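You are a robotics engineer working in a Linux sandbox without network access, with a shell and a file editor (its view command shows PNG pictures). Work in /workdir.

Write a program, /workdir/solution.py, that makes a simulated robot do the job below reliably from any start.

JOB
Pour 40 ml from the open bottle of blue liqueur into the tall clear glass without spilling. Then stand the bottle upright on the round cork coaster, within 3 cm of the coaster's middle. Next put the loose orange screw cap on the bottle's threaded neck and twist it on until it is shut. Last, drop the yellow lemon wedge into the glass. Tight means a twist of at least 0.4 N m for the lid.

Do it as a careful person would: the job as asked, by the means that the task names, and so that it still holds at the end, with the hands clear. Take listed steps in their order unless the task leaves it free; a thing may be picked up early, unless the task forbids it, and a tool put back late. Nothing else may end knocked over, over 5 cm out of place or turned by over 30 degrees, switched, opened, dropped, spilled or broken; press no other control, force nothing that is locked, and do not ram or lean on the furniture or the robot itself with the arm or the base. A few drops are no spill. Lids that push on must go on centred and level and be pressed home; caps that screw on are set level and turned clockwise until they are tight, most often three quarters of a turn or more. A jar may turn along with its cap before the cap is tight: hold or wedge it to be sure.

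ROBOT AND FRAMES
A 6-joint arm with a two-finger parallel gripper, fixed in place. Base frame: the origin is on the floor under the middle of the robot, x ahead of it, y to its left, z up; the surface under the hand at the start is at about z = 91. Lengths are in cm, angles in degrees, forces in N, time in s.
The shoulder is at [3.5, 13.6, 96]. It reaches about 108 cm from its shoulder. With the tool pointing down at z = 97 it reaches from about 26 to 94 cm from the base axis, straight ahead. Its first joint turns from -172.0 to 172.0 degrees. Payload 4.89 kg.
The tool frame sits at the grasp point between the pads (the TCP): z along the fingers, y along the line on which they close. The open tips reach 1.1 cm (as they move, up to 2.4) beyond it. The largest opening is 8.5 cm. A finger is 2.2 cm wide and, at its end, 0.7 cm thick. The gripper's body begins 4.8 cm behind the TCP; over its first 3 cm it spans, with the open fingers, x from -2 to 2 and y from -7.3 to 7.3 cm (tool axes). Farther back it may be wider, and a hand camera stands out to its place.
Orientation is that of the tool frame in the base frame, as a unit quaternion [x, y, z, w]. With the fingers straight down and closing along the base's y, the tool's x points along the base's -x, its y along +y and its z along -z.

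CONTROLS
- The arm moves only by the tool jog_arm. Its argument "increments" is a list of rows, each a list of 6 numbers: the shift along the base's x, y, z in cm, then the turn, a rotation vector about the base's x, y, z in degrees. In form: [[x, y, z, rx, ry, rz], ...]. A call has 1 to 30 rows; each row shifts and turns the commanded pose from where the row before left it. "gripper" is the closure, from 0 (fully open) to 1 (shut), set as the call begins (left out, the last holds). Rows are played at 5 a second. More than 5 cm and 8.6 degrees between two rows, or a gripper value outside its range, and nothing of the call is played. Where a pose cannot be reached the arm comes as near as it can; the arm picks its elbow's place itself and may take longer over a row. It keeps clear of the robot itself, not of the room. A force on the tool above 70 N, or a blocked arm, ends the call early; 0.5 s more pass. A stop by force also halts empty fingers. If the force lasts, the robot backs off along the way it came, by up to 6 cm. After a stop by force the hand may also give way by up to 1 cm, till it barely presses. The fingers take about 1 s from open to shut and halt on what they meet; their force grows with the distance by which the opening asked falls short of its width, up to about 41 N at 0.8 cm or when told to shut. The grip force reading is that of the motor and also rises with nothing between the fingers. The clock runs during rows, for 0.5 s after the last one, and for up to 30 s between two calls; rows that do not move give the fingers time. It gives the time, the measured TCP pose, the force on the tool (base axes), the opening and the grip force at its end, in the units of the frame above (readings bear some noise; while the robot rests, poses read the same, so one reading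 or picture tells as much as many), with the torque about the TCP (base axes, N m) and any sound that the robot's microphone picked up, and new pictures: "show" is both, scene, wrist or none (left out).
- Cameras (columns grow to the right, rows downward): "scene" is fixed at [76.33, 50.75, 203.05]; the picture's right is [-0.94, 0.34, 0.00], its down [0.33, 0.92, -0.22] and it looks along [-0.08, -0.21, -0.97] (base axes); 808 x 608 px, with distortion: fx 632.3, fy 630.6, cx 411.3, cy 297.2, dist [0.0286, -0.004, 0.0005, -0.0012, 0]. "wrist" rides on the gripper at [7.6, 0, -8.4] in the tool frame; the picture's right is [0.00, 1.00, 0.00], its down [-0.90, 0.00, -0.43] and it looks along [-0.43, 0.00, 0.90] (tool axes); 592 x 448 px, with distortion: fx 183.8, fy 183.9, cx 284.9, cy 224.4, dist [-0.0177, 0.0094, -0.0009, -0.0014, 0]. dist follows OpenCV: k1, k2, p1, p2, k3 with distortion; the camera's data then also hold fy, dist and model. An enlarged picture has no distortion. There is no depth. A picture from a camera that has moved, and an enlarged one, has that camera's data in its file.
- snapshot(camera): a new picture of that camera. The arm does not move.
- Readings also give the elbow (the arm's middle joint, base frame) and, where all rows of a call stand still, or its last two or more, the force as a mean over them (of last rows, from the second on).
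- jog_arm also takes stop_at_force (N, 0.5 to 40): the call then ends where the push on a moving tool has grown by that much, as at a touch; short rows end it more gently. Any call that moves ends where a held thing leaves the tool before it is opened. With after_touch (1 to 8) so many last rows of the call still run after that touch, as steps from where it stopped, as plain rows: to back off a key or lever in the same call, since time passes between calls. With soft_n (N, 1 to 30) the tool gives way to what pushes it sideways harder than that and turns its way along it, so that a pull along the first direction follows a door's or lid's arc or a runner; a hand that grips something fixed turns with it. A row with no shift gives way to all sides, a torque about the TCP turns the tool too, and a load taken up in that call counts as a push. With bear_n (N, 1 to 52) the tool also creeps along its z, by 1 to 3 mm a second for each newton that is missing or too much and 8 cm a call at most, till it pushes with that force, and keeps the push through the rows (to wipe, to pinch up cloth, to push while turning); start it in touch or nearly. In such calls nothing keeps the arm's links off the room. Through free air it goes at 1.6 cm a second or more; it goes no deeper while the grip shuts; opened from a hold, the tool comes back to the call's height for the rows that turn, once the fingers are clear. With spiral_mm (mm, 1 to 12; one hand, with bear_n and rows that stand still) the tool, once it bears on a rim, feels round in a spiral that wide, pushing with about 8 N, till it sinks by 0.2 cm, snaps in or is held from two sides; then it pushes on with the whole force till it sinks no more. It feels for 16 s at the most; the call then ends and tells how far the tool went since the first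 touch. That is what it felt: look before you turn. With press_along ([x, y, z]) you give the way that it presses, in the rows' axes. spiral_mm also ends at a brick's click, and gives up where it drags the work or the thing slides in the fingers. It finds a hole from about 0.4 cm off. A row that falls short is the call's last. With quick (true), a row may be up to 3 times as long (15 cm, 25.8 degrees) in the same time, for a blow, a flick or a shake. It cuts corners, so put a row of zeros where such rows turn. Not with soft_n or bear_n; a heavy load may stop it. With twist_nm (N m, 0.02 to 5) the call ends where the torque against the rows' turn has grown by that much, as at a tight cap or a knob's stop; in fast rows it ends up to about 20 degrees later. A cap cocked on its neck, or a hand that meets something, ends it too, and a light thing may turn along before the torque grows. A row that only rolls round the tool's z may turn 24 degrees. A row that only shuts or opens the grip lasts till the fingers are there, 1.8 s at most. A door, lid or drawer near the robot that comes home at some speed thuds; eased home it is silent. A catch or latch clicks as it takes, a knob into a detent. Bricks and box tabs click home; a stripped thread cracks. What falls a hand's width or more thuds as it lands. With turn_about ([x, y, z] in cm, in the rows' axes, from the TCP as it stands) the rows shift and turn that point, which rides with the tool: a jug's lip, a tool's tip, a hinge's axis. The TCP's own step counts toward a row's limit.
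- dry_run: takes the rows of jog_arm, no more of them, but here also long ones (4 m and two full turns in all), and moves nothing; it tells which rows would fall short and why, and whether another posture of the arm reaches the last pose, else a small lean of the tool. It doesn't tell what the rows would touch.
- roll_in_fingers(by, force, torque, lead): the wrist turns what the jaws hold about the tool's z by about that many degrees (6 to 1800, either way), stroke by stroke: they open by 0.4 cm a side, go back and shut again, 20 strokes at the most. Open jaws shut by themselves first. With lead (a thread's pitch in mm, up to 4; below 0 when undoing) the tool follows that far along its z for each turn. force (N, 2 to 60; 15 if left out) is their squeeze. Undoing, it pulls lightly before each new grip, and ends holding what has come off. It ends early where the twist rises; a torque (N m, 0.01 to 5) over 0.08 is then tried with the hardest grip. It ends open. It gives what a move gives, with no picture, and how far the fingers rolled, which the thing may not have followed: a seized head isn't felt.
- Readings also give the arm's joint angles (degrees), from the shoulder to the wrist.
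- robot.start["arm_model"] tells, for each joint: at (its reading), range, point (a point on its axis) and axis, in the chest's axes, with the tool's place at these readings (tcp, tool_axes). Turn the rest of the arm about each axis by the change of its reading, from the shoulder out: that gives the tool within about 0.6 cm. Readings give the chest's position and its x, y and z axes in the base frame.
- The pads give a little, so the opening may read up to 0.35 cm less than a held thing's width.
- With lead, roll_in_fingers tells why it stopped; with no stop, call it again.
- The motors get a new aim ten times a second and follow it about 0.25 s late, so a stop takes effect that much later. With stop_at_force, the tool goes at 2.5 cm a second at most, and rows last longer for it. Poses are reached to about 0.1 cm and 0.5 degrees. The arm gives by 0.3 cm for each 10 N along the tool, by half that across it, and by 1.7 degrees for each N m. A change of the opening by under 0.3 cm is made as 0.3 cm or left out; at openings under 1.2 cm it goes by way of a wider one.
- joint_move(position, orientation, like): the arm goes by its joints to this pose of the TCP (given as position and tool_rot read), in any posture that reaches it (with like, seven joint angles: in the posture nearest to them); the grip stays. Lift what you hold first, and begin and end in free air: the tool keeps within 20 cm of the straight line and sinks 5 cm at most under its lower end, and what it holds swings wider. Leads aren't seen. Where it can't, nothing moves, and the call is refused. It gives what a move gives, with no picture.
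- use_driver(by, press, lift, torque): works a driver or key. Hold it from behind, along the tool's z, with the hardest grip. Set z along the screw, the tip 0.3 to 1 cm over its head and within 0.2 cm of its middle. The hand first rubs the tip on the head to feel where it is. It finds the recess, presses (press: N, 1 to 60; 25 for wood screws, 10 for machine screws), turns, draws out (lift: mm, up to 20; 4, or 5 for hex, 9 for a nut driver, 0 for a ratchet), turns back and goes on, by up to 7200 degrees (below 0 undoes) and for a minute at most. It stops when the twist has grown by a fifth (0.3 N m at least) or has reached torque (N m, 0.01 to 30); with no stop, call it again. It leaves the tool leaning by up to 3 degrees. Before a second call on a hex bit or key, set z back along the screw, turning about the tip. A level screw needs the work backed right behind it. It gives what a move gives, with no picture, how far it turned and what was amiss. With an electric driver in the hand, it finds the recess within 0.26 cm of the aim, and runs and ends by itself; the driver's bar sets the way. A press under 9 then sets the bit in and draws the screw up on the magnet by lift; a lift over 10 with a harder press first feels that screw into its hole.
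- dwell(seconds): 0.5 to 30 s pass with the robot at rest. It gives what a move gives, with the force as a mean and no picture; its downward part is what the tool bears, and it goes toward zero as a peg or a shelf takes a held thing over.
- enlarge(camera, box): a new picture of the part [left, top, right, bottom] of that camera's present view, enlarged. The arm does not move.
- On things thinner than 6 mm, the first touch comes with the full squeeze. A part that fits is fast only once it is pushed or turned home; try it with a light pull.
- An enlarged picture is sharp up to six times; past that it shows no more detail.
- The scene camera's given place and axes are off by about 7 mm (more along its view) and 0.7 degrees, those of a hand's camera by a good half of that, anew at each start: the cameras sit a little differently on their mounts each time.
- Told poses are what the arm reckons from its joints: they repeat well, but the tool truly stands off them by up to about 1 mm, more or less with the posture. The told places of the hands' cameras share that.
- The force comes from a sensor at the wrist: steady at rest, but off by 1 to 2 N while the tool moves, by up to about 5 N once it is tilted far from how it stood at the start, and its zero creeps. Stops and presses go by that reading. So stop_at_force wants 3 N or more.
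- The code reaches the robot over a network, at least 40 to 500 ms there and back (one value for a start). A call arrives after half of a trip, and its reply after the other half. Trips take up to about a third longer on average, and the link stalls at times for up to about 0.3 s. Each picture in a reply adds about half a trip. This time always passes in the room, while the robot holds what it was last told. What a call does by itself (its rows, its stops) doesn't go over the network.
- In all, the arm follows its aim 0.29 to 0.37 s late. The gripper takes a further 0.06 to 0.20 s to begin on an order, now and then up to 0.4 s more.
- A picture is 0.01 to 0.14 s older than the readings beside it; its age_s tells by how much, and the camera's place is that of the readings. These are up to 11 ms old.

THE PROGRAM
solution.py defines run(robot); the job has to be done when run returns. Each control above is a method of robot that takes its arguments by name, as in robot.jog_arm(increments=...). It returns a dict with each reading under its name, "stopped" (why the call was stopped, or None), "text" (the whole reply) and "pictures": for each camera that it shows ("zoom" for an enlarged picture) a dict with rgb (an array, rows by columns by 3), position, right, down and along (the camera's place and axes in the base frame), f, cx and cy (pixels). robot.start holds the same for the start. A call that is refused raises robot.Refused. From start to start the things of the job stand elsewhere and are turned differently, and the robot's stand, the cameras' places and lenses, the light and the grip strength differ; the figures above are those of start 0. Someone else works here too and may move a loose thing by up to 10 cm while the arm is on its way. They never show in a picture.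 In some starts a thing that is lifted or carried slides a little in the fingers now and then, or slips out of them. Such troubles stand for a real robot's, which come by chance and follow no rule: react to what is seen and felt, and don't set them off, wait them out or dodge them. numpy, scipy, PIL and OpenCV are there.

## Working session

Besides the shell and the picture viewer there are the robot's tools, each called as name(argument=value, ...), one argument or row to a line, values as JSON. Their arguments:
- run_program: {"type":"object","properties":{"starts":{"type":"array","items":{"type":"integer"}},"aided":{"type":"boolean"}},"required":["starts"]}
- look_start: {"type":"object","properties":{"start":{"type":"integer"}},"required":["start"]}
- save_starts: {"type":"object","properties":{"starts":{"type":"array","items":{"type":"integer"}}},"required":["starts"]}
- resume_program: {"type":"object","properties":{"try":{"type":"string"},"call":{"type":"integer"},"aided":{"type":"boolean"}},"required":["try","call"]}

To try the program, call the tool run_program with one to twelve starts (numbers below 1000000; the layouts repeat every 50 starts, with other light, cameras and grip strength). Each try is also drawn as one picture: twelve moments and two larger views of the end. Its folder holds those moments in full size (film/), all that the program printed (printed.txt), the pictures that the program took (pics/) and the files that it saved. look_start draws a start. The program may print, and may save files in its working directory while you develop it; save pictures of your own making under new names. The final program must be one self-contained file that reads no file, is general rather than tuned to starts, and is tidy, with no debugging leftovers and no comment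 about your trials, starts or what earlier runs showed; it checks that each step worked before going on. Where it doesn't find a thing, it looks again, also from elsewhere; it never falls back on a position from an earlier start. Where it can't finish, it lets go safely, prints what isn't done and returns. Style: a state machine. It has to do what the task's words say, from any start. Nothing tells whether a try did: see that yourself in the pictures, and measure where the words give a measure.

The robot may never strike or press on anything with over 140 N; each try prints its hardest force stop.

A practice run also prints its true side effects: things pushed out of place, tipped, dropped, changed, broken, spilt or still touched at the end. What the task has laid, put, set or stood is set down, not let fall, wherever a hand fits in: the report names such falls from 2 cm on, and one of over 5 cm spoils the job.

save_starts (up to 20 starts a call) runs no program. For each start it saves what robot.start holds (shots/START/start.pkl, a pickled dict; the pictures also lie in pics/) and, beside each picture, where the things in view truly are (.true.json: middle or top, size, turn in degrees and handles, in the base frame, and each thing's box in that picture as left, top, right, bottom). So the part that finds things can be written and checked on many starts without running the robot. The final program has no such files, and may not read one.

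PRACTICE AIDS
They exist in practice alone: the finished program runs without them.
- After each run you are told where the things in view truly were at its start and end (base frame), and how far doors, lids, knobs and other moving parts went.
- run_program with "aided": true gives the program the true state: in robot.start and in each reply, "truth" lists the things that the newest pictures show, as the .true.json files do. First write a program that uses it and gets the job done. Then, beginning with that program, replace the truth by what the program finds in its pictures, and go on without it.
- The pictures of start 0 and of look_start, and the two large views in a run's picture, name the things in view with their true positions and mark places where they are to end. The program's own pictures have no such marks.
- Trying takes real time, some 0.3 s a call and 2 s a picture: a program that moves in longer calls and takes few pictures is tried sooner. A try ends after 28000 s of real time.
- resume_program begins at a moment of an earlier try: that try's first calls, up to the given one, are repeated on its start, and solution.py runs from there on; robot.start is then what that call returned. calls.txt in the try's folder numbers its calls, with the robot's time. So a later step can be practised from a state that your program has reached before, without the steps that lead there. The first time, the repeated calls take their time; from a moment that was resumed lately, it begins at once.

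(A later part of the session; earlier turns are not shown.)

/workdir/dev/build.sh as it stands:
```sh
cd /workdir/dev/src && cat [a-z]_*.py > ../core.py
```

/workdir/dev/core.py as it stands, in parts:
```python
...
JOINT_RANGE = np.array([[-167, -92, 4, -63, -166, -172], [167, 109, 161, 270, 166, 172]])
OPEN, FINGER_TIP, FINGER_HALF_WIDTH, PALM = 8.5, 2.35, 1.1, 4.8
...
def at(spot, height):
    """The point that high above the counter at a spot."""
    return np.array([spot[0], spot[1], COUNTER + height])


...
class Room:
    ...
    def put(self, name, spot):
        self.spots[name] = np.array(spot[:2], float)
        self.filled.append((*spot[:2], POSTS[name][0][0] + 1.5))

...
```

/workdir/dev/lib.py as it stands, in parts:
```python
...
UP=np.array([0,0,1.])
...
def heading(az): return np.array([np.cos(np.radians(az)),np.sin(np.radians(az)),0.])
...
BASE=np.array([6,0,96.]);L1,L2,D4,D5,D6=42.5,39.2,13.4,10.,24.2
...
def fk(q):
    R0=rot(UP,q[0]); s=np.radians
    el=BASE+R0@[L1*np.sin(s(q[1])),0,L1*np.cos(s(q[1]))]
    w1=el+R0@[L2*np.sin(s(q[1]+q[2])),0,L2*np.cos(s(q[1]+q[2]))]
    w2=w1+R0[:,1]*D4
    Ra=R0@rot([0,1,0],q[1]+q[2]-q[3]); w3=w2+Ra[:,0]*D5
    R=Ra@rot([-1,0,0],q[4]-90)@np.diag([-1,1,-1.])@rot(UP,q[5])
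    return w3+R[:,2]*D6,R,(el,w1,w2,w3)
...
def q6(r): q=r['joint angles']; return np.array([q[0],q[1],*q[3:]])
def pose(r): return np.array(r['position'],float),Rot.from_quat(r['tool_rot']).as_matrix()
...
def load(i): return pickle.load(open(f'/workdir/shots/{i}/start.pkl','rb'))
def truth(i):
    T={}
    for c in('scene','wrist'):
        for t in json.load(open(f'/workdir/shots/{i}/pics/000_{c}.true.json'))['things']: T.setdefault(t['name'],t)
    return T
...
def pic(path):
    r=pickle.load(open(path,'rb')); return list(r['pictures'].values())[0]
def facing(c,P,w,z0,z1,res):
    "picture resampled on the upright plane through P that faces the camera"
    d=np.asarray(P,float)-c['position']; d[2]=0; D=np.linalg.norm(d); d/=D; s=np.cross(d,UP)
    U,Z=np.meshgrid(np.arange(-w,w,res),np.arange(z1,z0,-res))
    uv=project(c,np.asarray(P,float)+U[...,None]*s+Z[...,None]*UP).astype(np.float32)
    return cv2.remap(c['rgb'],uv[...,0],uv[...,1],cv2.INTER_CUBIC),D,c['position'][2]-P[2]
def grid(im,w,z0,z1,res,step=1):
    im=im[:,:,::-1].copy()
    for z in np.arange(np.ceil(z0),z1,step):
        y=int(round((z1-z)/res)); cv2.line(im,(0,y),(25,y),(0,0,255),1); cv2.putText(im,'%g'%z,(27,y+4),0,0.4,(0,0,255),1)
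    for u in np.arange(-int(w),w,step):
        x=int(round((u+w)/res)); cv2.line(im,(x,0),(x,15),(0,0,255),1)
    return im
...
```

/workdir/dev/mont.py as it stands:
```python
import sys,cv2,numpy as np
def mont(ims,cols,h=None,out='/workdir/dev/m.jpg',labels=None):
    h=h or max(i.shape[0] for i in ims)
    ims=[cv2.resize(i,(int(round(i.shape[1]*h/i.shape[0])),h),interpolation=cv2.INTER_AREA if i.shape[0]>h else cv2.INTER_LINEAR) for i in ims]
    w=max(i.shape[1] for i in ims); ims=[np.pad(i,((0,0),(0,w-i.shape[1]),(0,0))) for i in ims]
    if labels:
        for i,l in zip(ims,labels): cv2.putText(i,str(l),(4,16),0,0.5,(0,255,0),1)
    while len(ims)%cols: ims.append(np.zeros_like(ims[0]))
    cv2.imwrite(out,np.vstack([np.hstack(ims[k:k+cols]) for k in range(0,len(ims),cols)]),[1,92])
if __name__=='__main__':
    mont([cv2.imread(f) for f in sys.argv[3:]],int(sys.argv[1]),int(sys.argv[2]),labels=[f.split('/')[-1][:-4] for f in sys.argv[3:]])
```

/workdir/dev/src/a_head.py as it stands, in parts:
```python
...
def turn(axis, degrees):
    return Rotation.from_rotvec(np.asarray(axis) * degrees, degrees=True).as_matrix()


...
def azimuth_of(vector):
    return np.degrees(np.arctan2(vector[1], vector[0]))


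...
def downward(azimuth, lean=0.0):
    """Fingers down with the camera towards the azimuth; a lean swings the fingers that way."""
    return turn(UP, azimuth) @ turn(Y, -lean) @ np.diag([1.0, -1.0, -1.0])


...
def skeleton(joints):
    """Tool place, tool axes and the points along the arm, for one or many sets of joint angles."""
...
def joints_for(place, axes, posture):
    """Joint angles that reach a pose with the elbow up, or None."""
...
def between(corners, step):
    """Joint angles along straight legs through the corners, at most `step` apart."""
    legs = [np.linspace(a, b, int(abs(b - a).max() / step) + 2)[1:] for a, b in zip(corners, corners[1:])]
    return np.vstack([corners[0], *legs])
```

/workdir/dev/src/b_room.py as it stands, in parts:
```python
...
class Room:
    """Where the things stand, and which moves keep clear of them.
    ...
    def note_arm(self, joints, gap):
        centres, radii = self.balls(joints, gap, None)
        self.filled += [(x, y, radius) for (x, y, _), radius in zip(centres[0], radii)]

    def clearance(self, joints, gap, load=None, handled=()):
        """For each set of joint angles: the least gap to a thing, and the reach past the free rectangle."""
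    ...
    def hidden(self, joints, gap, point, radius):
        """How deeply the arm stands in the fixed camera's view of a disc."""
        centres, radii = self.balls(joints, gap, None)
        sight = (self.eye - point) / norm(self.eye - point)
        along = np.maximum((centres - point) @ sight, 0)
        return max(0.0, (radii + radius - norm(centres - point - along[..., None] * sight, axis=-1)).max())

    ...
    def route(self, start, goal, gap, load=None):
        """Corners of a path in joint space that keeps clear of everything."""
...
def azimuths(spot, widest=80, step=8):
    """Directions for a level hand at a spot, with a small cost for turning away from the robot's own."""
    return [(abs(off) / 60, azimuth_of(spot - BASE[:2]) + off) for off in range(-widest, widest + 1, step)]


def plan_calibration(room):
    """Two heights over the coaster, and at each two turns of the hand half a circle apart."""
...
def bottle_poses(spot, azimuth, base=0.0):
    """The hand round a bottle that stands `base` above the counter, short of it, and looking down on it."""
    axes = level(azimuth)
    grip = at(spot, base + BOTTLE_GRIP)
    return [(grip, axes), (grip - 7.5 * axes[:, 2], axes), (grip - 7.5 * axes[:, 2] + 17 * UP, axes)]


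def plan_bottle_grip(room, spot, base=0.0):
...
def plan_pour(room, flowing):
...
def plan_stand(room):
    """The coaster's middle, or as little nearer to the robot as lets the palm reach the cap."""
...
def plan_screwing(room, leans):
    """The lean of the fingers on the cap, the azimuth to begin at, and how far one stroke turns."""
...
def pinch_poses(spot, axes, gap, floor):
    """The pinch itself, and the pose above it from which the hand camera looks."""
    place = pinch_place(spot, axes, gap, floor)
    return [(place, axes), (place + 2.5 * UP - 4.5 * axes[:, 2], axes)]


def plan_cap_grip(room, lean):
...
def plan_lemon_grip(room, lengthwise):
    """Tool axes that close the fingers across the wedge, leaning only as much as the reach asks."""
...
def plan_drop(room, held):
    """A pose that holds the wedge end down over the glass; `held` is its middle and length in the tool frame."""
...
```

View /workdir/start0/pics/000_scene.png

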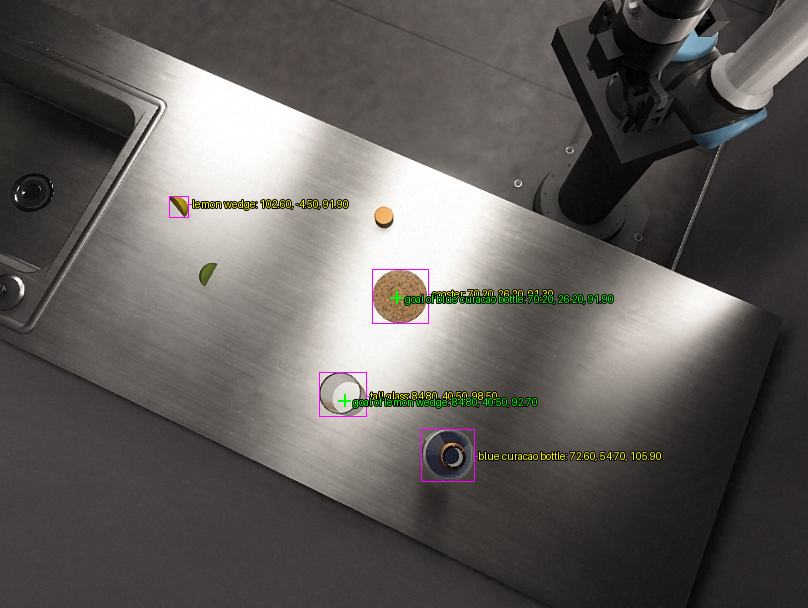

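```bash
cd /workdir; cat solution.py; cat dev/t7.py; python -c "
import sys; sys.path.insert(0,'dev')
import lib,pickle
print(lib.truth(0)); print(pickle.load(open('dev/low.pkl','rb'))[0]); s=lib.load(0); print({k:(v if k not in ('pictures','arm_model','text') else '..') for k,v in s.items()}); print({k:v for k,v in s['pictures']['wrist'].items() if k!='rgb'})"
```

```text
import sys,os; sys.path.insert(0,'/workdir/dev')
from lib import *
def rel(r):
    y={t['name']:t['yaw'] for t in r['truth']}; return (y['blue curacao bottle']-y['lid']+180)%360-180
def run(robot):
    A=Arm(robot); use(6); c=np.r_[A.p[:2],121.7]
    A.grip(8.5,2); A.jog([[0,0,0,0,0,20]]*10)
    A.go(np.r_[c[:2],118.5])
    show('palm',A.go(A.p-UP*3,v=0.4,stop_at_force=6))
    A.look('a',A.p+UP*2,100,full=True)
    for b in (35,44,52):
        r=A.jog([[0,0,0,0,0,0]]*8,bear_n=b)
        r=A.jog([[0,0,0,0,0,-2]]*7,bear_n=b); show('palm%d rel %d'%(b,rel(r)),r)
    t=0.35
    while True:
        r=A.jog([[0,0,0,0,0,0]]*8,bear_n=52); t0=r['wrist_torque'][2]
        r=A.jog([[0,0,0,0,0,-1.5]]*5,bear_n=52,twist_nm=t); show('t%.2f+%.2f rel %d'%(t,t0,rel(r)),r)
        if not r['stopped']: break
        t+=0.06
    A.jog([[0,0,0.3,0,0,0]]*3)
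    for gap in (4.4,3.9):
        A.go(np.r_[c[:2],120.]); A.grip(gap,2)
        show('wedge',A.go(A.p-UP*4,v=0.4,stop_at_force=6))
        r=A.jog([[0,0,0,0,0,0]]*8,bear_n=52)
        r=A.jog([[0,0,0,0,0,-2]]*7,bear_n=52); show('wedge%g rel %d'%(gap,rel(r)),r)
        A.look('w%g'%gap,A.p+UP*2,100)
        t=0.4
        while True:
            r=A.jog([[0,0,0,0,0,0]]*8,bear_n=52); t0=r['wrist_torque'][2]
            r=A.jog([[0,0,0,0,0,-1.5]]*5,bear_n=52,twist_nm=t); show('t%.2f+%.2f rel %d'%(t,t0,rel(r)),r)
            if not r['stopped']: break
            t+=0.06
        A.jog([[0,0,0.3,0,0,0]]*3)
import sys,time,pickle; sys.path.insert(0,'/workdir/dev')
from lib import load,truth; from core import *
np.set_printoptions(precision=1,suppress=True,linewidth=200)
t0=time.time(); L={}
for i in range(100):
    v=View(load(i)['pictures']['scene'],np.zeros(6)); T=truth(i)
    b=find_bottle(v,(62,25),60); g=find_glass(v,(62,25),60); low=find_low_things(v,(62,25),64,b)
    e=lambda p,n: np.array([99,99]) if p is None else p-T[n]['centre'][:2]
    E=[e(b,'blue curacao bottle'),e(g,'tall glass'),e(low.get('coaster',[None])[0],'coaster'),e(low.get('lemon',[None])[0],'lemon wedge')]
    ed=counter_edges(v,[s[0] for s in low.values()])
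    bad=len(low)<4 or np.abs(np.array(E)-E[2]).max()>1.5
    L[i]={k:s[0]-E[2] for k,s in low.items()}; L[i]['edge']=azimuth_of(ed[:,0])
    if bad: print(i,list(low),*E)
    if 'lemon' in low: L[i]['dy']=(low['lemon'][1]-T['lemon wedge']['yaw']+90)%180-90
print(time.time()-t0); print([round(L[i]['edge']) for i in range(100)]); print([round(L[i].get('dy',99)) for i in range(100)])
print(max(norm(L[i][k]-L[i+50][k]) for i in range(50) for k in ('cap','lime') if k in L[i] and k in L[i+50]))
pickle.dump(L,open('dev/low.pkl','wb'))
{'blue curacao bottle': {'name': 'blue curacao bottle', 'centre': [72.6, 54.7, 105.9], 'size': [7.4, 7.4, 29.8], 'yaw': 104.0, 'tilt': 0, 'foot_top_z': [91.0, 120.8], 'box': [421, 429, 474, 481]}, 'tall glass': {'name': 'tall glass', 'centre': [84.8, 40.5, 98.5], 'size': [6.4, 6.2, 15.0], 'yaw': -53.0, 'tilt': 0, 'foot_top_z': [91.0, 106.0], 'box': [319, 372, 366, 416]}, 'coaster': {'name': 'coaster', 'centre': [70.2, 26.2, 91.3], 'size': [10.0, 10.0, 0.6], 'yaw': -139.0, 'tilt': 0, 'foot_top_z': [91.0, 91.6], 'box': [372, 269, 428, 323]}, 'lemon wedge': {'name': 'lemon wedge', 'centre': [102.6, -4.5, 91.9], 'size': [4.8, 2.1, 1.8], 'yaw': 110.0, 'tilt': 0, 'foot_top_z': [91.0, 92.8], 'box': [169, 196, 188, 217]}}
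{'lemon': array([102.41,  -4.06]), 'lime': array([101.5 ,  10.16]), 'cap': array([67.9 , 10.85]), 'coaster': array([70.2, 26.2]), 'edge': np.float64(46.0), 'dy': np.float64(0.23487509819244679)}
{'stopped': None, 'text': '..', 'time': 0.0, 'position': [38.87, 19.84, 131.9], 'tool_rot': [0.0, 1.0, 0.001, 0.0], 'ft_force': [0.0, 0.0, 0.0], 'wrist_torque': [0.0, 0.0, 0.0], 'finger_gap': 8.51, 'grasp_force': 0.0, 'joint angles': [10.6, -11.7, 0.0, 73.6, 61.9, 89.9, 10.7], 'elbow': [-2.59, -0.91, 137.61], 'chest position': [-0.0, 0.01, 95.99], 'chest axes': [[1.0, 0.0002, 0.0], [-0.0002, 1.0, 0.0], [0.0, 0.0, 1.0]], 'pictures': '..', 'arm_model': '..'}
{'position': array([ 31.16,  19.79, 140.24]), 'right': array([0., 1., 0.]), 'down': array([ 0.9 , -0.  ,  0.43]), 'along': array([ 0.43,  0.  , -0.9 ]), 'f': 183.8, 'cx': 284.9, 'cy': 224.4, 'fy': 183.9, 'dist': array([-0.02,  0.01, -0.  , -0.  ,  0.  ]), 'model': 'radial', 'age_s': 0.083}
```

```bash
cd /workdir; sh dev/build.sh; cat > dev/t8.py <<'E'
import sys,time,pickle; sys.path.insert(0,'/workdir/dev')
import lib; from core import *
np.set_printoptions(precision=1,suppress=True,linewidth=200)
rng=np.random.default_rng(0); e=0;n=0
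for k in range(300):
    q=rng.uniform(JOINT_RANGE[0],JOINT_RANGE[1]); p,R,_=lib.fk(q); p2,R2,_=skeleton(q); e=max(e,abs(p-p2).max(),abs(R-R2).max())
    q2=joints_for(p,R,np.sign(q[4]))
    if q2 is not None:
        p3,R3,_=skeleton(q2); e=max(e,abs(p-p3).max(),abs(R-R3).max()); n+=abs(q2-q).max()<1e-3
print(e,n)
L=pickle.load(open('dev/low.pkl','rb'))
def room_of(i):
    s=lib.load(i); T=lib.truth(i); r=Room(np.array(s['pictures']['scene']['position']))
    for n,m in (('bottle','blue curacao bottle'),('glass','tall glass'),('coaster','coaster'),('lemon','lemon wedge')): r.put(n,T[m]['centre'])
    for n in ('cap','lime'): r.put(n,L[i].get(n,L[(i+50)%100].get(n)))
    r.edges=turn(UP,L[i]['edge'])[:2,:2]; q=lib.q6(s); r.note_arm(q,OPEN)
    return r,q,T
if __name__=='__main__':
  for i in map(int,sys.argv[1:]) if sys.argv[1:] else range(50):
    r,q,T=room_of(i); out=[i]; t0=time.time()
    def rt(pose,posture,gap,load=None):
        global q
        g=joints_for(*pose,posture); path=r.route(q,g,gap,load); J=between(path,2.5); c,p=r.clearance(J,gap,load); q=g
        return '%d/%.1f/%.1f'%(len(path),c.min(),p.max())
    try:
        places,az=plan_calibration(r); out+=['cal %.0f'%(places[1][2]-91),rt((places[0],downward(az)),1,OPEN)]; q=joints_for(places[0],downward(az-180),1)
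        az=plan_bottle_grip(r,r.spots['bottle']); P=bottle_poses(r.spots['bottle'],az)
        out+=['| B %.0f'%(az-azimuth_of(r.spots['bottle']-BASE[:2])),rt(P[2],-1,OPEN)]
        q=joints_for(P[0][0]+5*UP,P[0][1],-1); del r.spots['bottle']
        pour=plan_pour(r,84); out+=['| P %.0f %d hid %.0f'%(pour.azimuth-azimuth_of(r.spots['glass']-BASE[:2]),pour.side,r.hidden(joints_for(*pour.pose(70,84),-1),7.3,at(pour.glass,17),4)),rt(pour.pose(0,84),-1,7.3,'bottle')]
        spot=plan_stand(r); az=plan_bottle_grip(r,spot,0.6); P=bottle_poses(spot,az,0.6)
        out+=['| S %.1f %.0f'%(norm(spot-r.spots['coaster']),az-azimuth_of(spot-BASE[:2])),rt((P[0][0]+4*UP,P[0][1]),-1,7.3,'bottle')]
        r.put('bottle',spot); q=joints_for(*P[2],-1)
        lean,az,stroke=plan_screwing(r,(0,-10,-20,-30,10,20,30)); axes=plan_cap_grip(r,lean)
        out+=['| C %d %d'%(lean,stroke),rt(pinch_poses(r.spots['cap'],axes,5.5,0.5)[1],1,5.5)]; del r.spots['cap']
        out+=[rt((at(spot,35),downward(az,lean)),1,3.5,'cap')]
        axes=plan_lemon_grip(r,T['lemon wedge']['yaw']); 
        out+=['| L %.0f'%np.degrees(np.arccos(-axes[2,2])),rt(pinch_poses(r.spots['lemon'],axes,4.5,0.2)[1],1,4.5)]; del r.spots['lemon']
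        lw=heading(T['lemon wedge']['yaw'])@axes
        place,ax=plan_drop(r,(np.array([0,0,1.5]),lw)); out+=['| D %.0f'%np.degrees(np.arcsin(abs(ax[2]@lw))),rt((place+5*UP,ax),1,3,'lemon')]
    except Trouble as t: out+=['TROUBLE',t]
    print(*out,'t%.0f'%(time.time()-t0),flush=True)
E
python dev/t8.py 2>&1 | tail -60
```

```text
9.43600753089413e-12 194
0 cal 6 2/6.0/0.0 | B 0 3/3.8/0.0 | P 0 -1 hid 0 4/3.9/0.0 | S 0.0 0 2/3.8/0.0 | C 0 320 3/4.2/0.0 5/1.5/0.0 | L 43 3/1.8/0.0 | D 80 3/2.4/0.0 t3
1 cal 6 2/6.3/0.0 | B 0 4/5.1/0.0 | P 0 1 hid 0 2/3.6/0.0 | S 0.0 0 2/3.6/0.0 | C 0 320 3/2.9/0.0 3/1.5/0.0 | L 15 3/1.8/0.0 | D 75 5/3.8/0.0 t3
2 cal 6 2/6.6/0.0 | B 0 3/3.9/0.0 | P 8 1 hid 0 2/4.2/0.0 | S 0.0 0 2/3.8/0.0 | C 0 320 3/3.5/0.0 3/1.5/0.0 | L 0 3/1.8/0.0 | D 70 5/4.3/0.0 t3
3 cal 6 2/6.6/0.0 | B 0 4/3.7/0.0 | P 0 -1 hid 0 3/3.0/0.0 | S 0.0 -8 3/3.0/0.0 | C 0 320 4/3.5/0.0 3/1.5/0.0 | L 0 3/1.8/0.0 | D 60 3/3.4/0.0 t4
4 cal 6 2/5.5/0.0 | B -24 3/5.5/0.0 | P -24 -1 hid 0 5/3.9/0.0 | S 0.0 0 2/3.8/0.0 | C -10 160 3/3.4/0.0 3/1.3/0.0 | L 0 3/1.9/0.0 | D 70 3/3.7/0.0 t3
5 cal 6 2/6.2/0.0 | B 8 5/5.7/0.3 | P -8 1 hid 0 2/4.2/0.0 | S 0.0 0 2/3.8/0.0 | C 0 320 4/4.2/0.6 3/1.5/0.6 | L 0 4/1.8/0.0 | D 70 2/4.0/0.0 t3
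6 cal 6 2/6.7/0.0 | B 0 4/5.5/0.0 | P 0 -1 hid 0 3/2.4/0.0 | S 0.0 -8 3/2.4/0.0 | C 0 320 4/3.6/0.0 3/1.5/0.0 | L 0 3/1.8/0.0 | D 70 3/4.1/0.0 t3
7 cal 6 2/5.4/0.0 | B -24 3/5.4/0.1 | P 32 1 hid 0 2/4.0/0.0 | S 0.0 0 2/3.8/0.0 | C -10 160 3/2.9/0.0 4/1.3/0.0 TROUBLE no way to take the lemon wedge t2
8 cal 6 2/5.6/0.0 | B -40 5/3.6/0.0 | P -8 -1 hid 0 5/3.7/0.0 | S 0.0 0 5/3.8/0.0 | C 0 320 3/4.0/0.0 3/1.5/0.0 | L 15 3/1.8/0.0 | D 75 3/4.0/0.0 t3
9 cal 6 2/4.1/0.0 | B 0 3/4.1/0.0 | P 0 -1 hid 0 3/4.1/0.0 | S 0.0 0 2/3.8/0.0 | C -10 160 3/3.6/0.0 3/1.3/0.0 | L 15 5/1.9/0.0 | D 65 4/2.7/0.0 t2
10 cal 6 2/6.5/0.0 | B -16 4/5.5/0.0 | P 24 1 hid 0 2/3.7/0.0 | S 0.0 0 2/3.7/0.0 | C 0 320 3/4.2/0.0 5/1.5/0.0 | L 15 3/1.8/0.0 | D 75 5/1.8/0.0 t3
11 cal 6 5/6.8/0.0 | B 0 3/4.0/0.0 | P 0 -1 hid 0 3/4.2/0.0 | S 0.0 -24 5/3.5/0.0 | C 0 320 4/4.0/0.0 3/1.5/0.0 | L 0 3/1.8/0.0 | D 70 5/3.9/0.0 t4
12 cal 6 5/6.7/0.0 | B 0 2/4.7/0.0 | P 0 1 hid 0 2/2.7/0.0 | S 0.0 -32 2/2.7/0.0 TROUBLE no way to take the cap t2
13 cal 6 2/6.7/0.0 | B -24 5/5.5/1.0 | P 0 -1 hid 0 3/3.1/0.0 | S 0.0 0 3/3.1/0.0 | C 0 320 3/4.2/0.0 5/1.5/0.0 | L 0 3/1.8/0.0 | D 60 5/1.8/1.9 t3
14 cal 6 2/6.5/0.0 | B 0 3/3.7/0.0 | P 0 -1 hid 0 3/4.2/0.0 | S 0.0 0 2/3.8/0.0 | C 0 320 4/3.6/0.0 3/1.5/0.0 | L 0 3/1.8/0.0 | D 70 3/3.3/0.0 t3
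15 cal 6 2/6.7/0.0 | B 8 3/4.4/0.0 | P 24 1 hid 0 5/4.2/0.0 | S 0.0 -16 2/3.8/0.0 TROUBLE no way to take the cap t2
16 cal 6 2/6.2/0.0 | B -40 5/5.5/3.9 | P 0 -1 hid 0 3/4.2/0.0 | S 0.0 -32 5/3.8/0.0 | C 0 320 4/2.2/0.0 3/1.5/0.0 | L 0 3/1.8/2.9 | D 70 2/3.4/2.7 t4
/workdir/dev/t8.py:38: RuntimeWarning: invalid value encountered in arccos
  out+=['| L %.0f'%np.degrees(np.arccos(-axes[2,2])),rt(pinch_poses(r.spots['lemon'],axes,4.5,0.2)[1],1,4.5)]; del r.spots['lemon']
17 cal 6 5/2.4/0.0 | B 0 5/2.4/0.0 | P 0 -1 hid 0 3/4.2/0.0 | S 0.0 0 3/3.8/0.0 | C -20 120 3/3.5/0.0 3/1.2/0.0 | L nan 3/1.9/0.0 | D 70 5/4.0/0.0 t2
18 cal 6 2/6.4/0.0 | B -16 5/5.7/7.6 | P -8 1 hid 0 2/3.7/0.0 | S 0.0 -32 2/3.7/0.0 | C 0 320 4/4.0/9.2 3/1.5/0.0 | L 15 3/1.8/1.7 | D 75 3/3.8/1.5 t3
19 cal 6 2/6.5/0.0 | B 0 2/4.1/0.0 | P 0 1 hid 0 2/4.2/0.0 | S 0.0 -32 2/3.8/0.0 TROUBLE no way to take the cap t2
20 cal 6 2/5.3/0.0 TROUBLE no way to have the hand round the bottle t0
21 cal 6 5/6.2/0.0 | B 8 3/3.8/0.0 | P 0 -1 hid 0 3/3.4/0.0 | S 0.0 0 3/3.8/0.0 | C 0 320 3/4.2/0.0 3/1.5/0.0 | L 15 3/1.8/0.0 | D 75 2/3.7/0.0 t3
22 cal 6 2/5.1/0.0 | B -24 3/5.1/0.0 | P 24 1 hid 0 3/4.2/0.0 | S 2.4 0 2/3.8/0.0 | C -20 100 3/3.7/0.0 3/1.2/0.0 | L 22 3/1.9/0.0 | D 66 4/2.5/0.0 t2
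23 cal 6 2/6.6/0.0 | B 0 3/3.6/0.0 | P 0 -1 hid 0 3/3.6/0.0 | S 0.0 -32 2/3.8/0.0 TROUBLE no way to take the cap t2
24 cal 6 2/6.1/0.0 | B 0 3/4.2/0.0 | P 0 -1 hid 0 4/3.2/0.0 | S 0.0 0 3/3.2/0.0 | C 0 320 3/4.2/0.0 3/1.5/0.0 | L 15 3/1.8/0.0 | D 75 5/4.2/0.0 t3
25 cal 6 2/6.8/0.0 | B 0 3/3.8/0.0 | P -16 -1 hid 0 3/4.2/0.0 | S 0.0 -32 2/3.6/0.0 | C 0 320 4/4.0/0.0 3/1.5/0.0 | L 15 3/1.8/0.0 | D 75 3/4.0/0.0 t3
26 cal 6 2/6.6/0.0 | B 0 2/3.8/0.0 | P 0 -1 hid 0 3/4.2/0.0 | S 0.0 -24 2/3.8/0.0 TROUBLE no way to take the cap t2
27 cal 6 5/4.3/0.0 | B 0 5/3.6/0.0 | P -40 -1 hid 0 2/4.2/0.0 | S 0.0 0 2/3.8/0.0 | C 0 320 4/4.2/0.0 3/1.5/0.0 | L 0 3/1.8/0.0 | D 70 5/4.3/0.0 t3
28 cal 6 3/5.1/0.0 | B 0 4/4.9/0.0 | P -8 -1 hid 0 3/3.3/0.0 | S 2.2 0 2/3.3/0.0 | C -20 120 3/3.4/0.0 3/1.2/0.0 | L 15 3/1.9/2.1 | D 75 5/2.7/1.8 t2
29 cal 6 2/6.6/0.0 | B -8 4/3.6/0.0 | P -16 -1 hid 0 3/4.2/0.0 | S 0.0 0 2/3.8/0.0 | C 0 320 4/2.6/0.0 4/1.5/0.0 | L 31 5/1.8/0.0 | D 69 5/3.0/0.0 t3
30 cal 6 5/6.5/0.0 | B 0 3/3.9/0.0 | P 0 1 hid 0 2/4.2/0.0 | S 0.0 0 2/3.8/0.0 | C 0 320 4/3.5/0.0 3/1.5/0.0 | L 8 5/1.1/0.6 | D 70 3/2.7/0.0 t3
31 cal 6 2/6.7/0.0 | B 0 2/3.6/0.0 | P 24 1 hid 0 2/4.2/0.0 | S 0.0 -32 2/3.8/0.0 | C 0 320 4/3.5/0.0 3/1.5/0.0 | L 43 3/1.8/3.3 | D 71 3/2.6/3.3 t3
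32 cal 6 2/6.6/0.0 | B 0 5/5.7/0.0 | P 0 1 hid 0 2/4.2/0.0 | S 0.0 0 2/3.8/0.0 | C 0 320 3/4.0/0.0 3/1.5/0.0 | L 0 3/1.8/0.0 | D 70 3/2.8/0.0 t3
33 cal 10 2/4.6/0.0 | B -32 3/4.2/0.6 | P 0 1 hid 0 2/4.2/0.0 | S 0.0 -40 2/2.0/0.0 | C 0 320 4/2.5/0.0 3/1.5/0.5 | L 15 3/1.8/0.5 | D 75 3/4.9/0.0 t3
34 cal 6 5/6.7/0.0 | B 0 3/4.4/0.0 | P -16 -1 hid 0 5/3.8/0.0 | S 0.0 -16 3/3.8/0.0 | C 0 320 4/4.0/0.0 3/1.5/0.0 | L 0 3/1.8/0.0 | D 70 3/3.2/0.0 t3
35 cal 6 5/4.7/0.0 | B 0 3/5.4/0.0 | P 0 -1 hid 0 3/4.2/0.0 | S 0.0 0 3/3.8/0.0 | C 0 320 4/3.5/0.0 3/1.5/0.0 | L nan 3/1.8/0.0 | D 70 2/3.8/0.0 t3
36 cal 6 5/6.6/0.0 | B 0 3/3.6/0.0 | P 0 1 hid 0 2/3.6/0.0 | S 0.0 -16 2/3.6/0.0 | C 0 320 4/3.5/0.0 3/1.5/0.0 | L 0 3/1.8/0.0 | D 70 3/3.6/0.0 t3
37 cal 6 5/6.5/0.0 | B 0 3/3.5/0.3 | P 0 -1 hid 0 3/2.4/0.0 | S 0.0 -16 3/2.4/0.0 | C 0 320 4/3.4/0.4 3/1.5/0.0 | L 15 3/1.8/0.0 | D 75 3/4.0/0.0 t3
38 cal 6 2/6.6/0.0 | B 0 3/3.7/0.0 | P 0 -1 hid 0 3/2.5/0.0 | S 0.0 -16 3/2.5/0.0 | C 0 320 4/3.5/0.0 3/1.5/0.0 | L 0 3/1.8/3.0 | D 70 5/3.6/2.8 t3
39 cal 6 2/6.3/0.0 | B 0 5/3.8/0.0 | P -8 -1 hid 0 3/4.1/0.0 | S 0.0 0 2/3.8/0.0 | C 0 320 3/3.5/0.6 3/1.5/0.6 | L 0 3/1.8/0.0 | D 70 3/3.5/0.0 t3
40 cal 6 2/6.5/0.0 | B -8 4/4.3/0.0 | P -24 -1 hid 0 2/4.0/0.0 | S 0.0 0 2/3.8/0.0 | C 0 320 4/3.6/0.0 3/1.5/0.0 | L 0 3/1.8/0.0 | D 70 5/3.8/0.0 t3
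41 cal 6 2/6.7/0.0 | B 0 3/3.9/0.0 | P -24 -1 hid 0 5/2.6/0.0 | S 0.0 -40 2/2.6/0.0 | C 0 320 4/4.0/1.2 3/1.5/0.0 | L 15 3/1.8/0.0 | D 75 3/3.8/0.0 t3
42 cal 6 2/6.5/0.0 | B 0 2/3.5/0.0 | P -24 -1 hid 0 5/4.2/0.0 | S 0.0 -32 2/3.8/0.0 TROUBLE no way to take the cap t2
43 cal 6 5/6.4/0.0 | B 0 3/4.2/0.0 | P 16 1 hid 0 2/4.2/0.0 | S 0.0 0 3/3.8/0.0 | C 0 320 3/3.6/0.0 3/1.5/0.0 | L 0 3/1.8/3.1 | D 70 5/4.3/2.8 t3
44 cal 6 2/6.6/0.0 | B 0 2/4.0/0.0 | P 0 1 hid 0 2/4.2/0.0 | S 0.0 -24 2/3.8/0.0 TROUBLE no way to take the cap t2
45 cal 6 2/6.6/0.0 | B 0 2/4.3/0.0 | P 0 -1 hid 0 3/3.9/0.0 | S 0.0 -40 5/3.8/0.0 | C 0 320 4/4.0/2.4 3/1.5/0.0 | L 0 3/1.8/0.0 | D 60 3/2.2/0.0 t3
46 cal 6 2/6.7/0.0 | B -24 5/5.5/1.9 | P -40 -1 hid 0 2/4.0/0.0 | S 0.0 0 2/3.8/0.0 | C 0 320 4/2.6/0.0 4/1.5/0.0 | L 0 3/1.8/0.0 | D 70 5/3.5/0.0 t3
47 cal 6 2/6.8/0.0 | B 0 3/3.4/0.0 | P 0 1 hid 0 2/4.2/0.0 | S 0.0 0 2/3.8/0.0 | C 0 320 4/3.8/0.0 3/1.5/0.0 | L 30 3/1.8/0.0 | D 70 3/3.8/0.0 t3
48 cal 6 2/4.3/0.0 | B 0 5/3.8/0.0 | P 32 1 hid 0 2/4.2/0.0 | S 0.6 0 2/3.8/0.0 | C -20 120 3/3.6/0.0 3/1.2/0.0 | L 0 3/1.9/0.0 | D 70 5/3.6/0.0 t2
49 cal 6 2/4.1/0.0 | B 0 4/3.6/0.0 | P 0 -1 hid 0 3/3.1/0.0 | S 0.0 0 3/3.1/0.0 | C -10 120 3/3.4/0.0 3/1.3/0.0 | L 0 3/1.9/3.1 | D 70 3/4.0/2.8 t2
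```

```bash
cd /workdir; cat > dev/t9.py <<'E'
import sys; sys.path.insert(0,'/workdir/dev')
from t8 import *
for i in (12,15,19,23,26,42,44,20,7):
    r,q,T=room_of(i); print(i,{k:v for k,v in r.spots.items()},'cap-coaster %.1f'%norm(r.spots['cap']-r.spots['coaster']), T['lemon wedge']['yaw'])
print(sorted(round(float(norm(room_of(i)[0].spots['cap']-room_of(i)[0].spots['coaster'])),1) for i in range(50)))
import collections
print(collections.Counter((tuple(lib.load(i)['chest position']),lib.truth(i)['coaster']['foot_top_z'][0]) for i in range(100)).most_common(5))
print(max(norm(skeleton(lib.q6(lib.load(i)))[0]-lib.load(i)['position']) for i in range(100)))
E
python dev/t9.py
```

```text
9.43600753089413e-12 194
12 {'bottle': array([77.8, 60.6]), 'glass': array([93.7, 13.7]), 'coaster': array([53.2, 15.4]), 'lemon': array([88.4, 26.4]), 'cap': array([67.9, 11.5]), 'lime': array([97.8,  7. ])} cap-coaster 15.2 -153.0
15 {'bottle': array([29.8, 59.6]), 'glass': array([72.2, 22.9]), 'coaster': array([54.4, 18. ]), 'lemon': array([63.9,  1.4]), 'cap': array([68., 11.]), 'lime': array([78.4, 14.4])} cap-coaster 15.3 92.0
19 {'bottle': array([67.1, 57.6]), 'glass': array([75.4, 17.5]), 'coaster': array([49.5, 19. ]), 'lemon': array([70.9,  6.2]), 'cap': array([60.6, 10.8]), 'lime': array([95.3, 10.7])} cap-coaster 13.9 60.0
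23 {'bottle': array([46. , 45.3]), 'glass': array([71. , 38.2]), 'coaster': array([48.9, 19.2]), 'lemon': array([96.3,  8.2]), 'cap': array([64.3, 14.6]), 'lime': array([85.9,  2.1])} cap-coaster 16.1 -18.0
26 {'bottle': array([61.5, 63.4]), 'glass': array([83.1, 46.3]), 'coaster': array([54.4, 20.9]), 'lemon': array([85.6, -6. ]), 'cap': array([64.3, 14.9]), 'lime': array([97.2, 12.4])} cap-coaster 11.6 -68.0
42 {'bottle': array([73. , 43.3]), 'glass': array([93.2, 19.2]), 'coaster': array([53.5, 13. ]), 'lemon': array([90.1, -8.9]), 'cap': array([64.2,  7.2]), 'lime': array([101.5,   9.6])} cap-coaster 12.2 -22.0
44 {'bottle': array([66. , 61.9]), 'glass': array([78.3, 38.1]), 'coaster': array([51.3, 22.7]), 'lemon': array([71.8,  2.6]), 'cap': array([60.3, 18.6]), 'lime': array([90.4, 13.8])} cap-coaster 9.9 143.0
20 {'bottle': array([82.7, 46.6]), 'glass': array([72.4, 43. ]), 'coaster': array([76.9, 19.7]), 'lemon': array([84.7, -5.4]), 'cap': array([60.7, 11.3]), 'lime': array([97.5, 12.8])} cap-coaster 18.3 102.0
7 {'bottle': array([57.2, 16.9]), 'glass': array([103.3,  22.7]), 'coaster': array([78.1, 13. ]), 'lemon': array([96. , 17.4]), 'cap': array([68.2, 18.4]), 'lime': array([97.7,  2.3])} cap-coaster 11.3 -26.0
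[9.9, 10.6, 10.8, 11.0, 11.3, 11.6, 12.2, 12.2, 12.3, 13.9, 13.9, 14.0, 14.4, 14.8, 15.2, 15.3, 15.5, 15.7, 16.1, 17.0, 17.5, 18.3, 18.9, 21.2, 22.2, 23.1, 24.0, 24.2, 24.7, 25.3, 26.1, 26.6, 27.2, 27.3, 27.3, 27.5, 28.0, 28.6, 28.7, 29.0, 29.6, 29.8, 31.6, 34.2, 34.5, 34.6, 35.4, 38.2, 40.3, 42.8]
[(((0.0, -0.0, 96.0), 91.0), 8), (((-0.01, -0.0, 96.0), 91.0), 5), (((-0.01, 0.01, 96.0), 91.0), 4), (((0.0, -0.01, 96.0), 91.0), 4), (((0.01, -0.01, 95.99), 91.0), 4)]
0.09219620708583605
```

```bash
cd /workdir; cat > dev/t9.py <<'E'
import sys; sys.path.insert(0,'/workdir/dev')
from t8 import *
r,q,T=room_of(20); s=r.spots['bottle']
for ex,az in azimuths(s,96):
    P=bottle_poses(s,az); J=[joints_for(*p,-1) for p in P]; J2=[joints_for(*p,1) for p in P]
    print(round(az-azimuth_of(s-BASE[:2])),[None if j is None else np.array(r.clearance(j,OPEN,None,['bottle'])).ravel() for j in J],[None if j is None else np.array(r.clearance(j,OPEN,None,['bottle'])).ravel() for j in J2])
r,q,T=room_of(7); r.put('bottle',r.spots['coaster']); del r.spots['cap']
for post in (1,-1):
  for back in (0,180):
    for lean in (0,-15,15,-30,30,-42,42,-54,54):
        P=pinch_poses(r.spots['lemon'],downward(-26+back,lean),4.5,0.2);J=[joints_for(*p,post) for p in P]
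        if any(j is not None for j in J): print(post,back,lean,[None if j is None else np.array(r.clearance(j,4.5,None,['lemon'])).ravel() for j in J])
E
python dev/t9.py
```

```text
9.43600753089413e-12 194
-96 [None, None, None] [None, None, None]
-88 [None, None, None] [None, None, None]
-80 [None, None, None] [None, None, None]
-72 [None, None, None] [None, None, None]
-64 [None, None, None] [None, None, None]
-56 [array([-2.7,  0.6]), array([-1.7,  0. ]), None] [None, None, None]
-48 [array([-3.2,  0. ]), array([-3.,  0.]), array([4., 0.])] [None, None, None]
-40 [array([-4.3,  0. ]), array([-3.7,  0. ]), array([4.9, 0. ])] [None, None, None]
-32 [array([-4.5,  0. ]), array([-3.2,  0. ]), array([5.4, 0. ])] [None, None, None]
-24 [array([-5.1,  0. ]), array([-1.9,  0. ]), array([5.8, 0. ])] [None, None, None]
-16 [array([-6.5,  0. ]), array([-1.6,  0. ]), array([6.1, 0. ])] [None, None, None]
-8 [array([-6.5,  0. ]), array([-1.6,  0. ]), array([6.2, 0. ])] [None, None, None]
0 [array([-5.1,  0. ]), array([-1.9,  0. ]), array([6.2, 0. ])] [None, None, None]
8 [array([-4.5,  0. ]), array([-3.2,  0. ]), array([6.2, 0. ])] [None, None, None]
16 [array([-4.3,  0. ]), array([-3.7,  0. ]), array([6.1, 0. ])] [None, None, None]
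24 [array([-3.2,  0. ]), array([-3.,  0.]), array([5.8, 0. ])] [None, None, None]
32 [array([-2.7,  0. ]), array([-1.7,  0. ]), array([5.4, 0. ])] [None, None, None]
40 [array([-2.1,  0. ]), array([-0.3,  0. ]), array([4.9, 0. ])] [None, None, None]
48 [array([-1.2,  0. ]), array([1., 0.]), array([4., 0.])] [None, None, None]
56 [array([-0.4,  0. ]), array([2.2, 0. ]), None] [None, None, None]
64 [None, None, None] [None, None, None]
72 [None, None, None] [None, None, None]
80 [None, None, None] [None, None, None]
88 [None, None, None] [None, None, None]
96 [None, None, None] [None, None, None]
1 0 15 [array([-5.6,  0. ]), array([-6.2,  0. ])]
1 0 30 [array([-6.8,  0. ]), array([-3.4,  0. ])]
1 0 42 [array([-4.9,  0. ]), array([-3.2,  0. ])]
1 0 54 [array([-4.2,  0. ]), array([-1.3,  0. ])]
1 180 -15 [array([-5.6,  0. ]), array([-6.2,  0. ])]
1 180 -30 [array([-6.8,  0. ]), array([-3.4,  0. ])]
1 180 -42 [array([-4.9,  0. ]), array([-3.2,  0. ])]
1 180 -54 [array([-4.2,  0. ]), array([-1.3,  0. ])]
```

```bash
cd /workdir; python dev/mont.py 2 608 shots/20/pics/000_scene.png shots/7/pics/000_scene.png
```

```text
(no output)
```

View /workdir/dev/m.jpg

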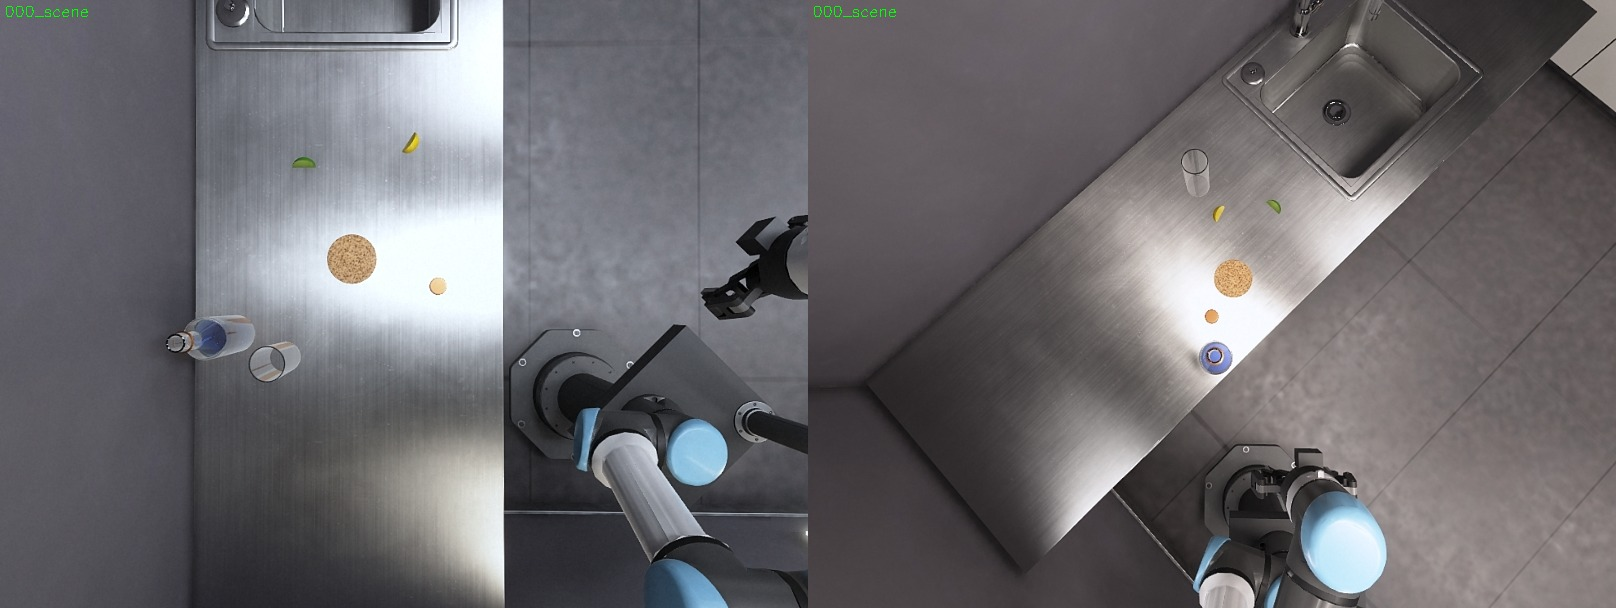

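```bash
cd /workdir; ls runs/005_start0 runs/006_start0 runs/007_start0 runs/008_start0 runs/009_start0 runs/016_start6| head -120 | tr '\n' ' '
```

```text
runs/005_start0: calls.txt film film.png pics printed.txt s0.pkl solution.py w0.pkl w1.pkl w2.pkl w3.pkl z0.pkl z1.pkl z2.pkl  runs/006_start0: calls.txt film film.png pics printed.txt s75.pkl solution.py w75.pkl wg.pkl wp.pkl zb.pkl zg.pkl zs.pkl zs78.5.pkl  runs/007_start0: calls.txt film film.png pics printed.txt solution.py wg.pkl wp.pkl zb.pkl zg.pkl zs.pkl zs83.0.pkl zs83.5.pkl zs84.0.pkl zs84.5.pkl zs85.0.pkl zs85.5.pkl zs85.5b.pkl  runs/008_start0: calls.txt film film.png pics printed.txt solution.py wa.pkl wb.pkl wc.pkl za.pkl zb.pkl  runs/009_start0: calls.txt film film.png pics printed.txt solution.py wd.pkl we.pkl zc.pkl zd.pkl ze.pkl zf.pkl  runs/016_start6: calls.txt film film.png log.txt pics printed.txt solution.py 
```

```bash
cd /workdir; cat runs/005_start0/solution.py; cat > dev/t9.py <<'E'
import sys; sys.path.insert(0,'/workdir/dev')
from lib import *; from mont import mont
ims=[]
for n in ('w0','w1','w2'):
    c=pic(f'runs/005_start0/{n}.pkl'); im,D,h=facing(c,[72.6,54.7,91],6,-1,33,0.04); ims.append(grid(im,6,-1,33,0.04)); print(n,D,h)
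mont(ims,3)
E
python dev/t9.py
```

```text
import sys,os; sys.path.insert(0,'/workdir/dev')
from lib import *
def run(robot):
    print(os.getcwd(), [a for a in dir(robot) if not a.startswith('_')])
    A=Arm(robot); print(robot.start.get('truth'))
    B=np.array([72.6,54.7,91]);G=np.array([84.8,40.5,91])
    r=A.zoom('scene',[300,170,500,320],'z0'); print({k:(v if k!='pictures' else {c:{a:(b.shape if a=='rgb' else b) for a,b in p.items()} for c,p in v.items()}) for k,v in r.items()})
    A.zoom('scene',[310,360,490,495],'z1')
    h=heading(45)
    r=A.jmove(B-h*25+UP*40,side(45),-1); print(r['text'])
    r=A.go(B-h*25+UP*12,side(45)); print(r['text'])
    A.snap('wrist','w0'); A.snap('scene','s0')
    r=A.zoom('wrist',[150,0,450,300],'z2');print({c:{a:(b.shape if a=='rgb' else b) for a,b in p.items()} for c,p in r['pictures'].items()})
    r=A.go(B-h*10+UP*12,side(45)); A.snap('wrist','w1')
    r=A.go(B+UP*12,side(45),v=1); A.snap('wrist','w2')
    print(robot.dwell(seconds=2)['text'])
    r=A.grip(0,3); print(r['text'])
    r=A.go(A.p+UP*5,v=1); print(r['text']); A.snap('wrist','w3')
    for i in range(6): r=robot.dwell(seconds=2); print(r['time'],r['ft_force'],r['wrist_torque'])
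    print(r['text']); print(r.keys())
w0 33.43215518030508 19.61
w1 18.4343076897398 19.629999999999995
w2 8.336815938954151 19.659999999999997
```

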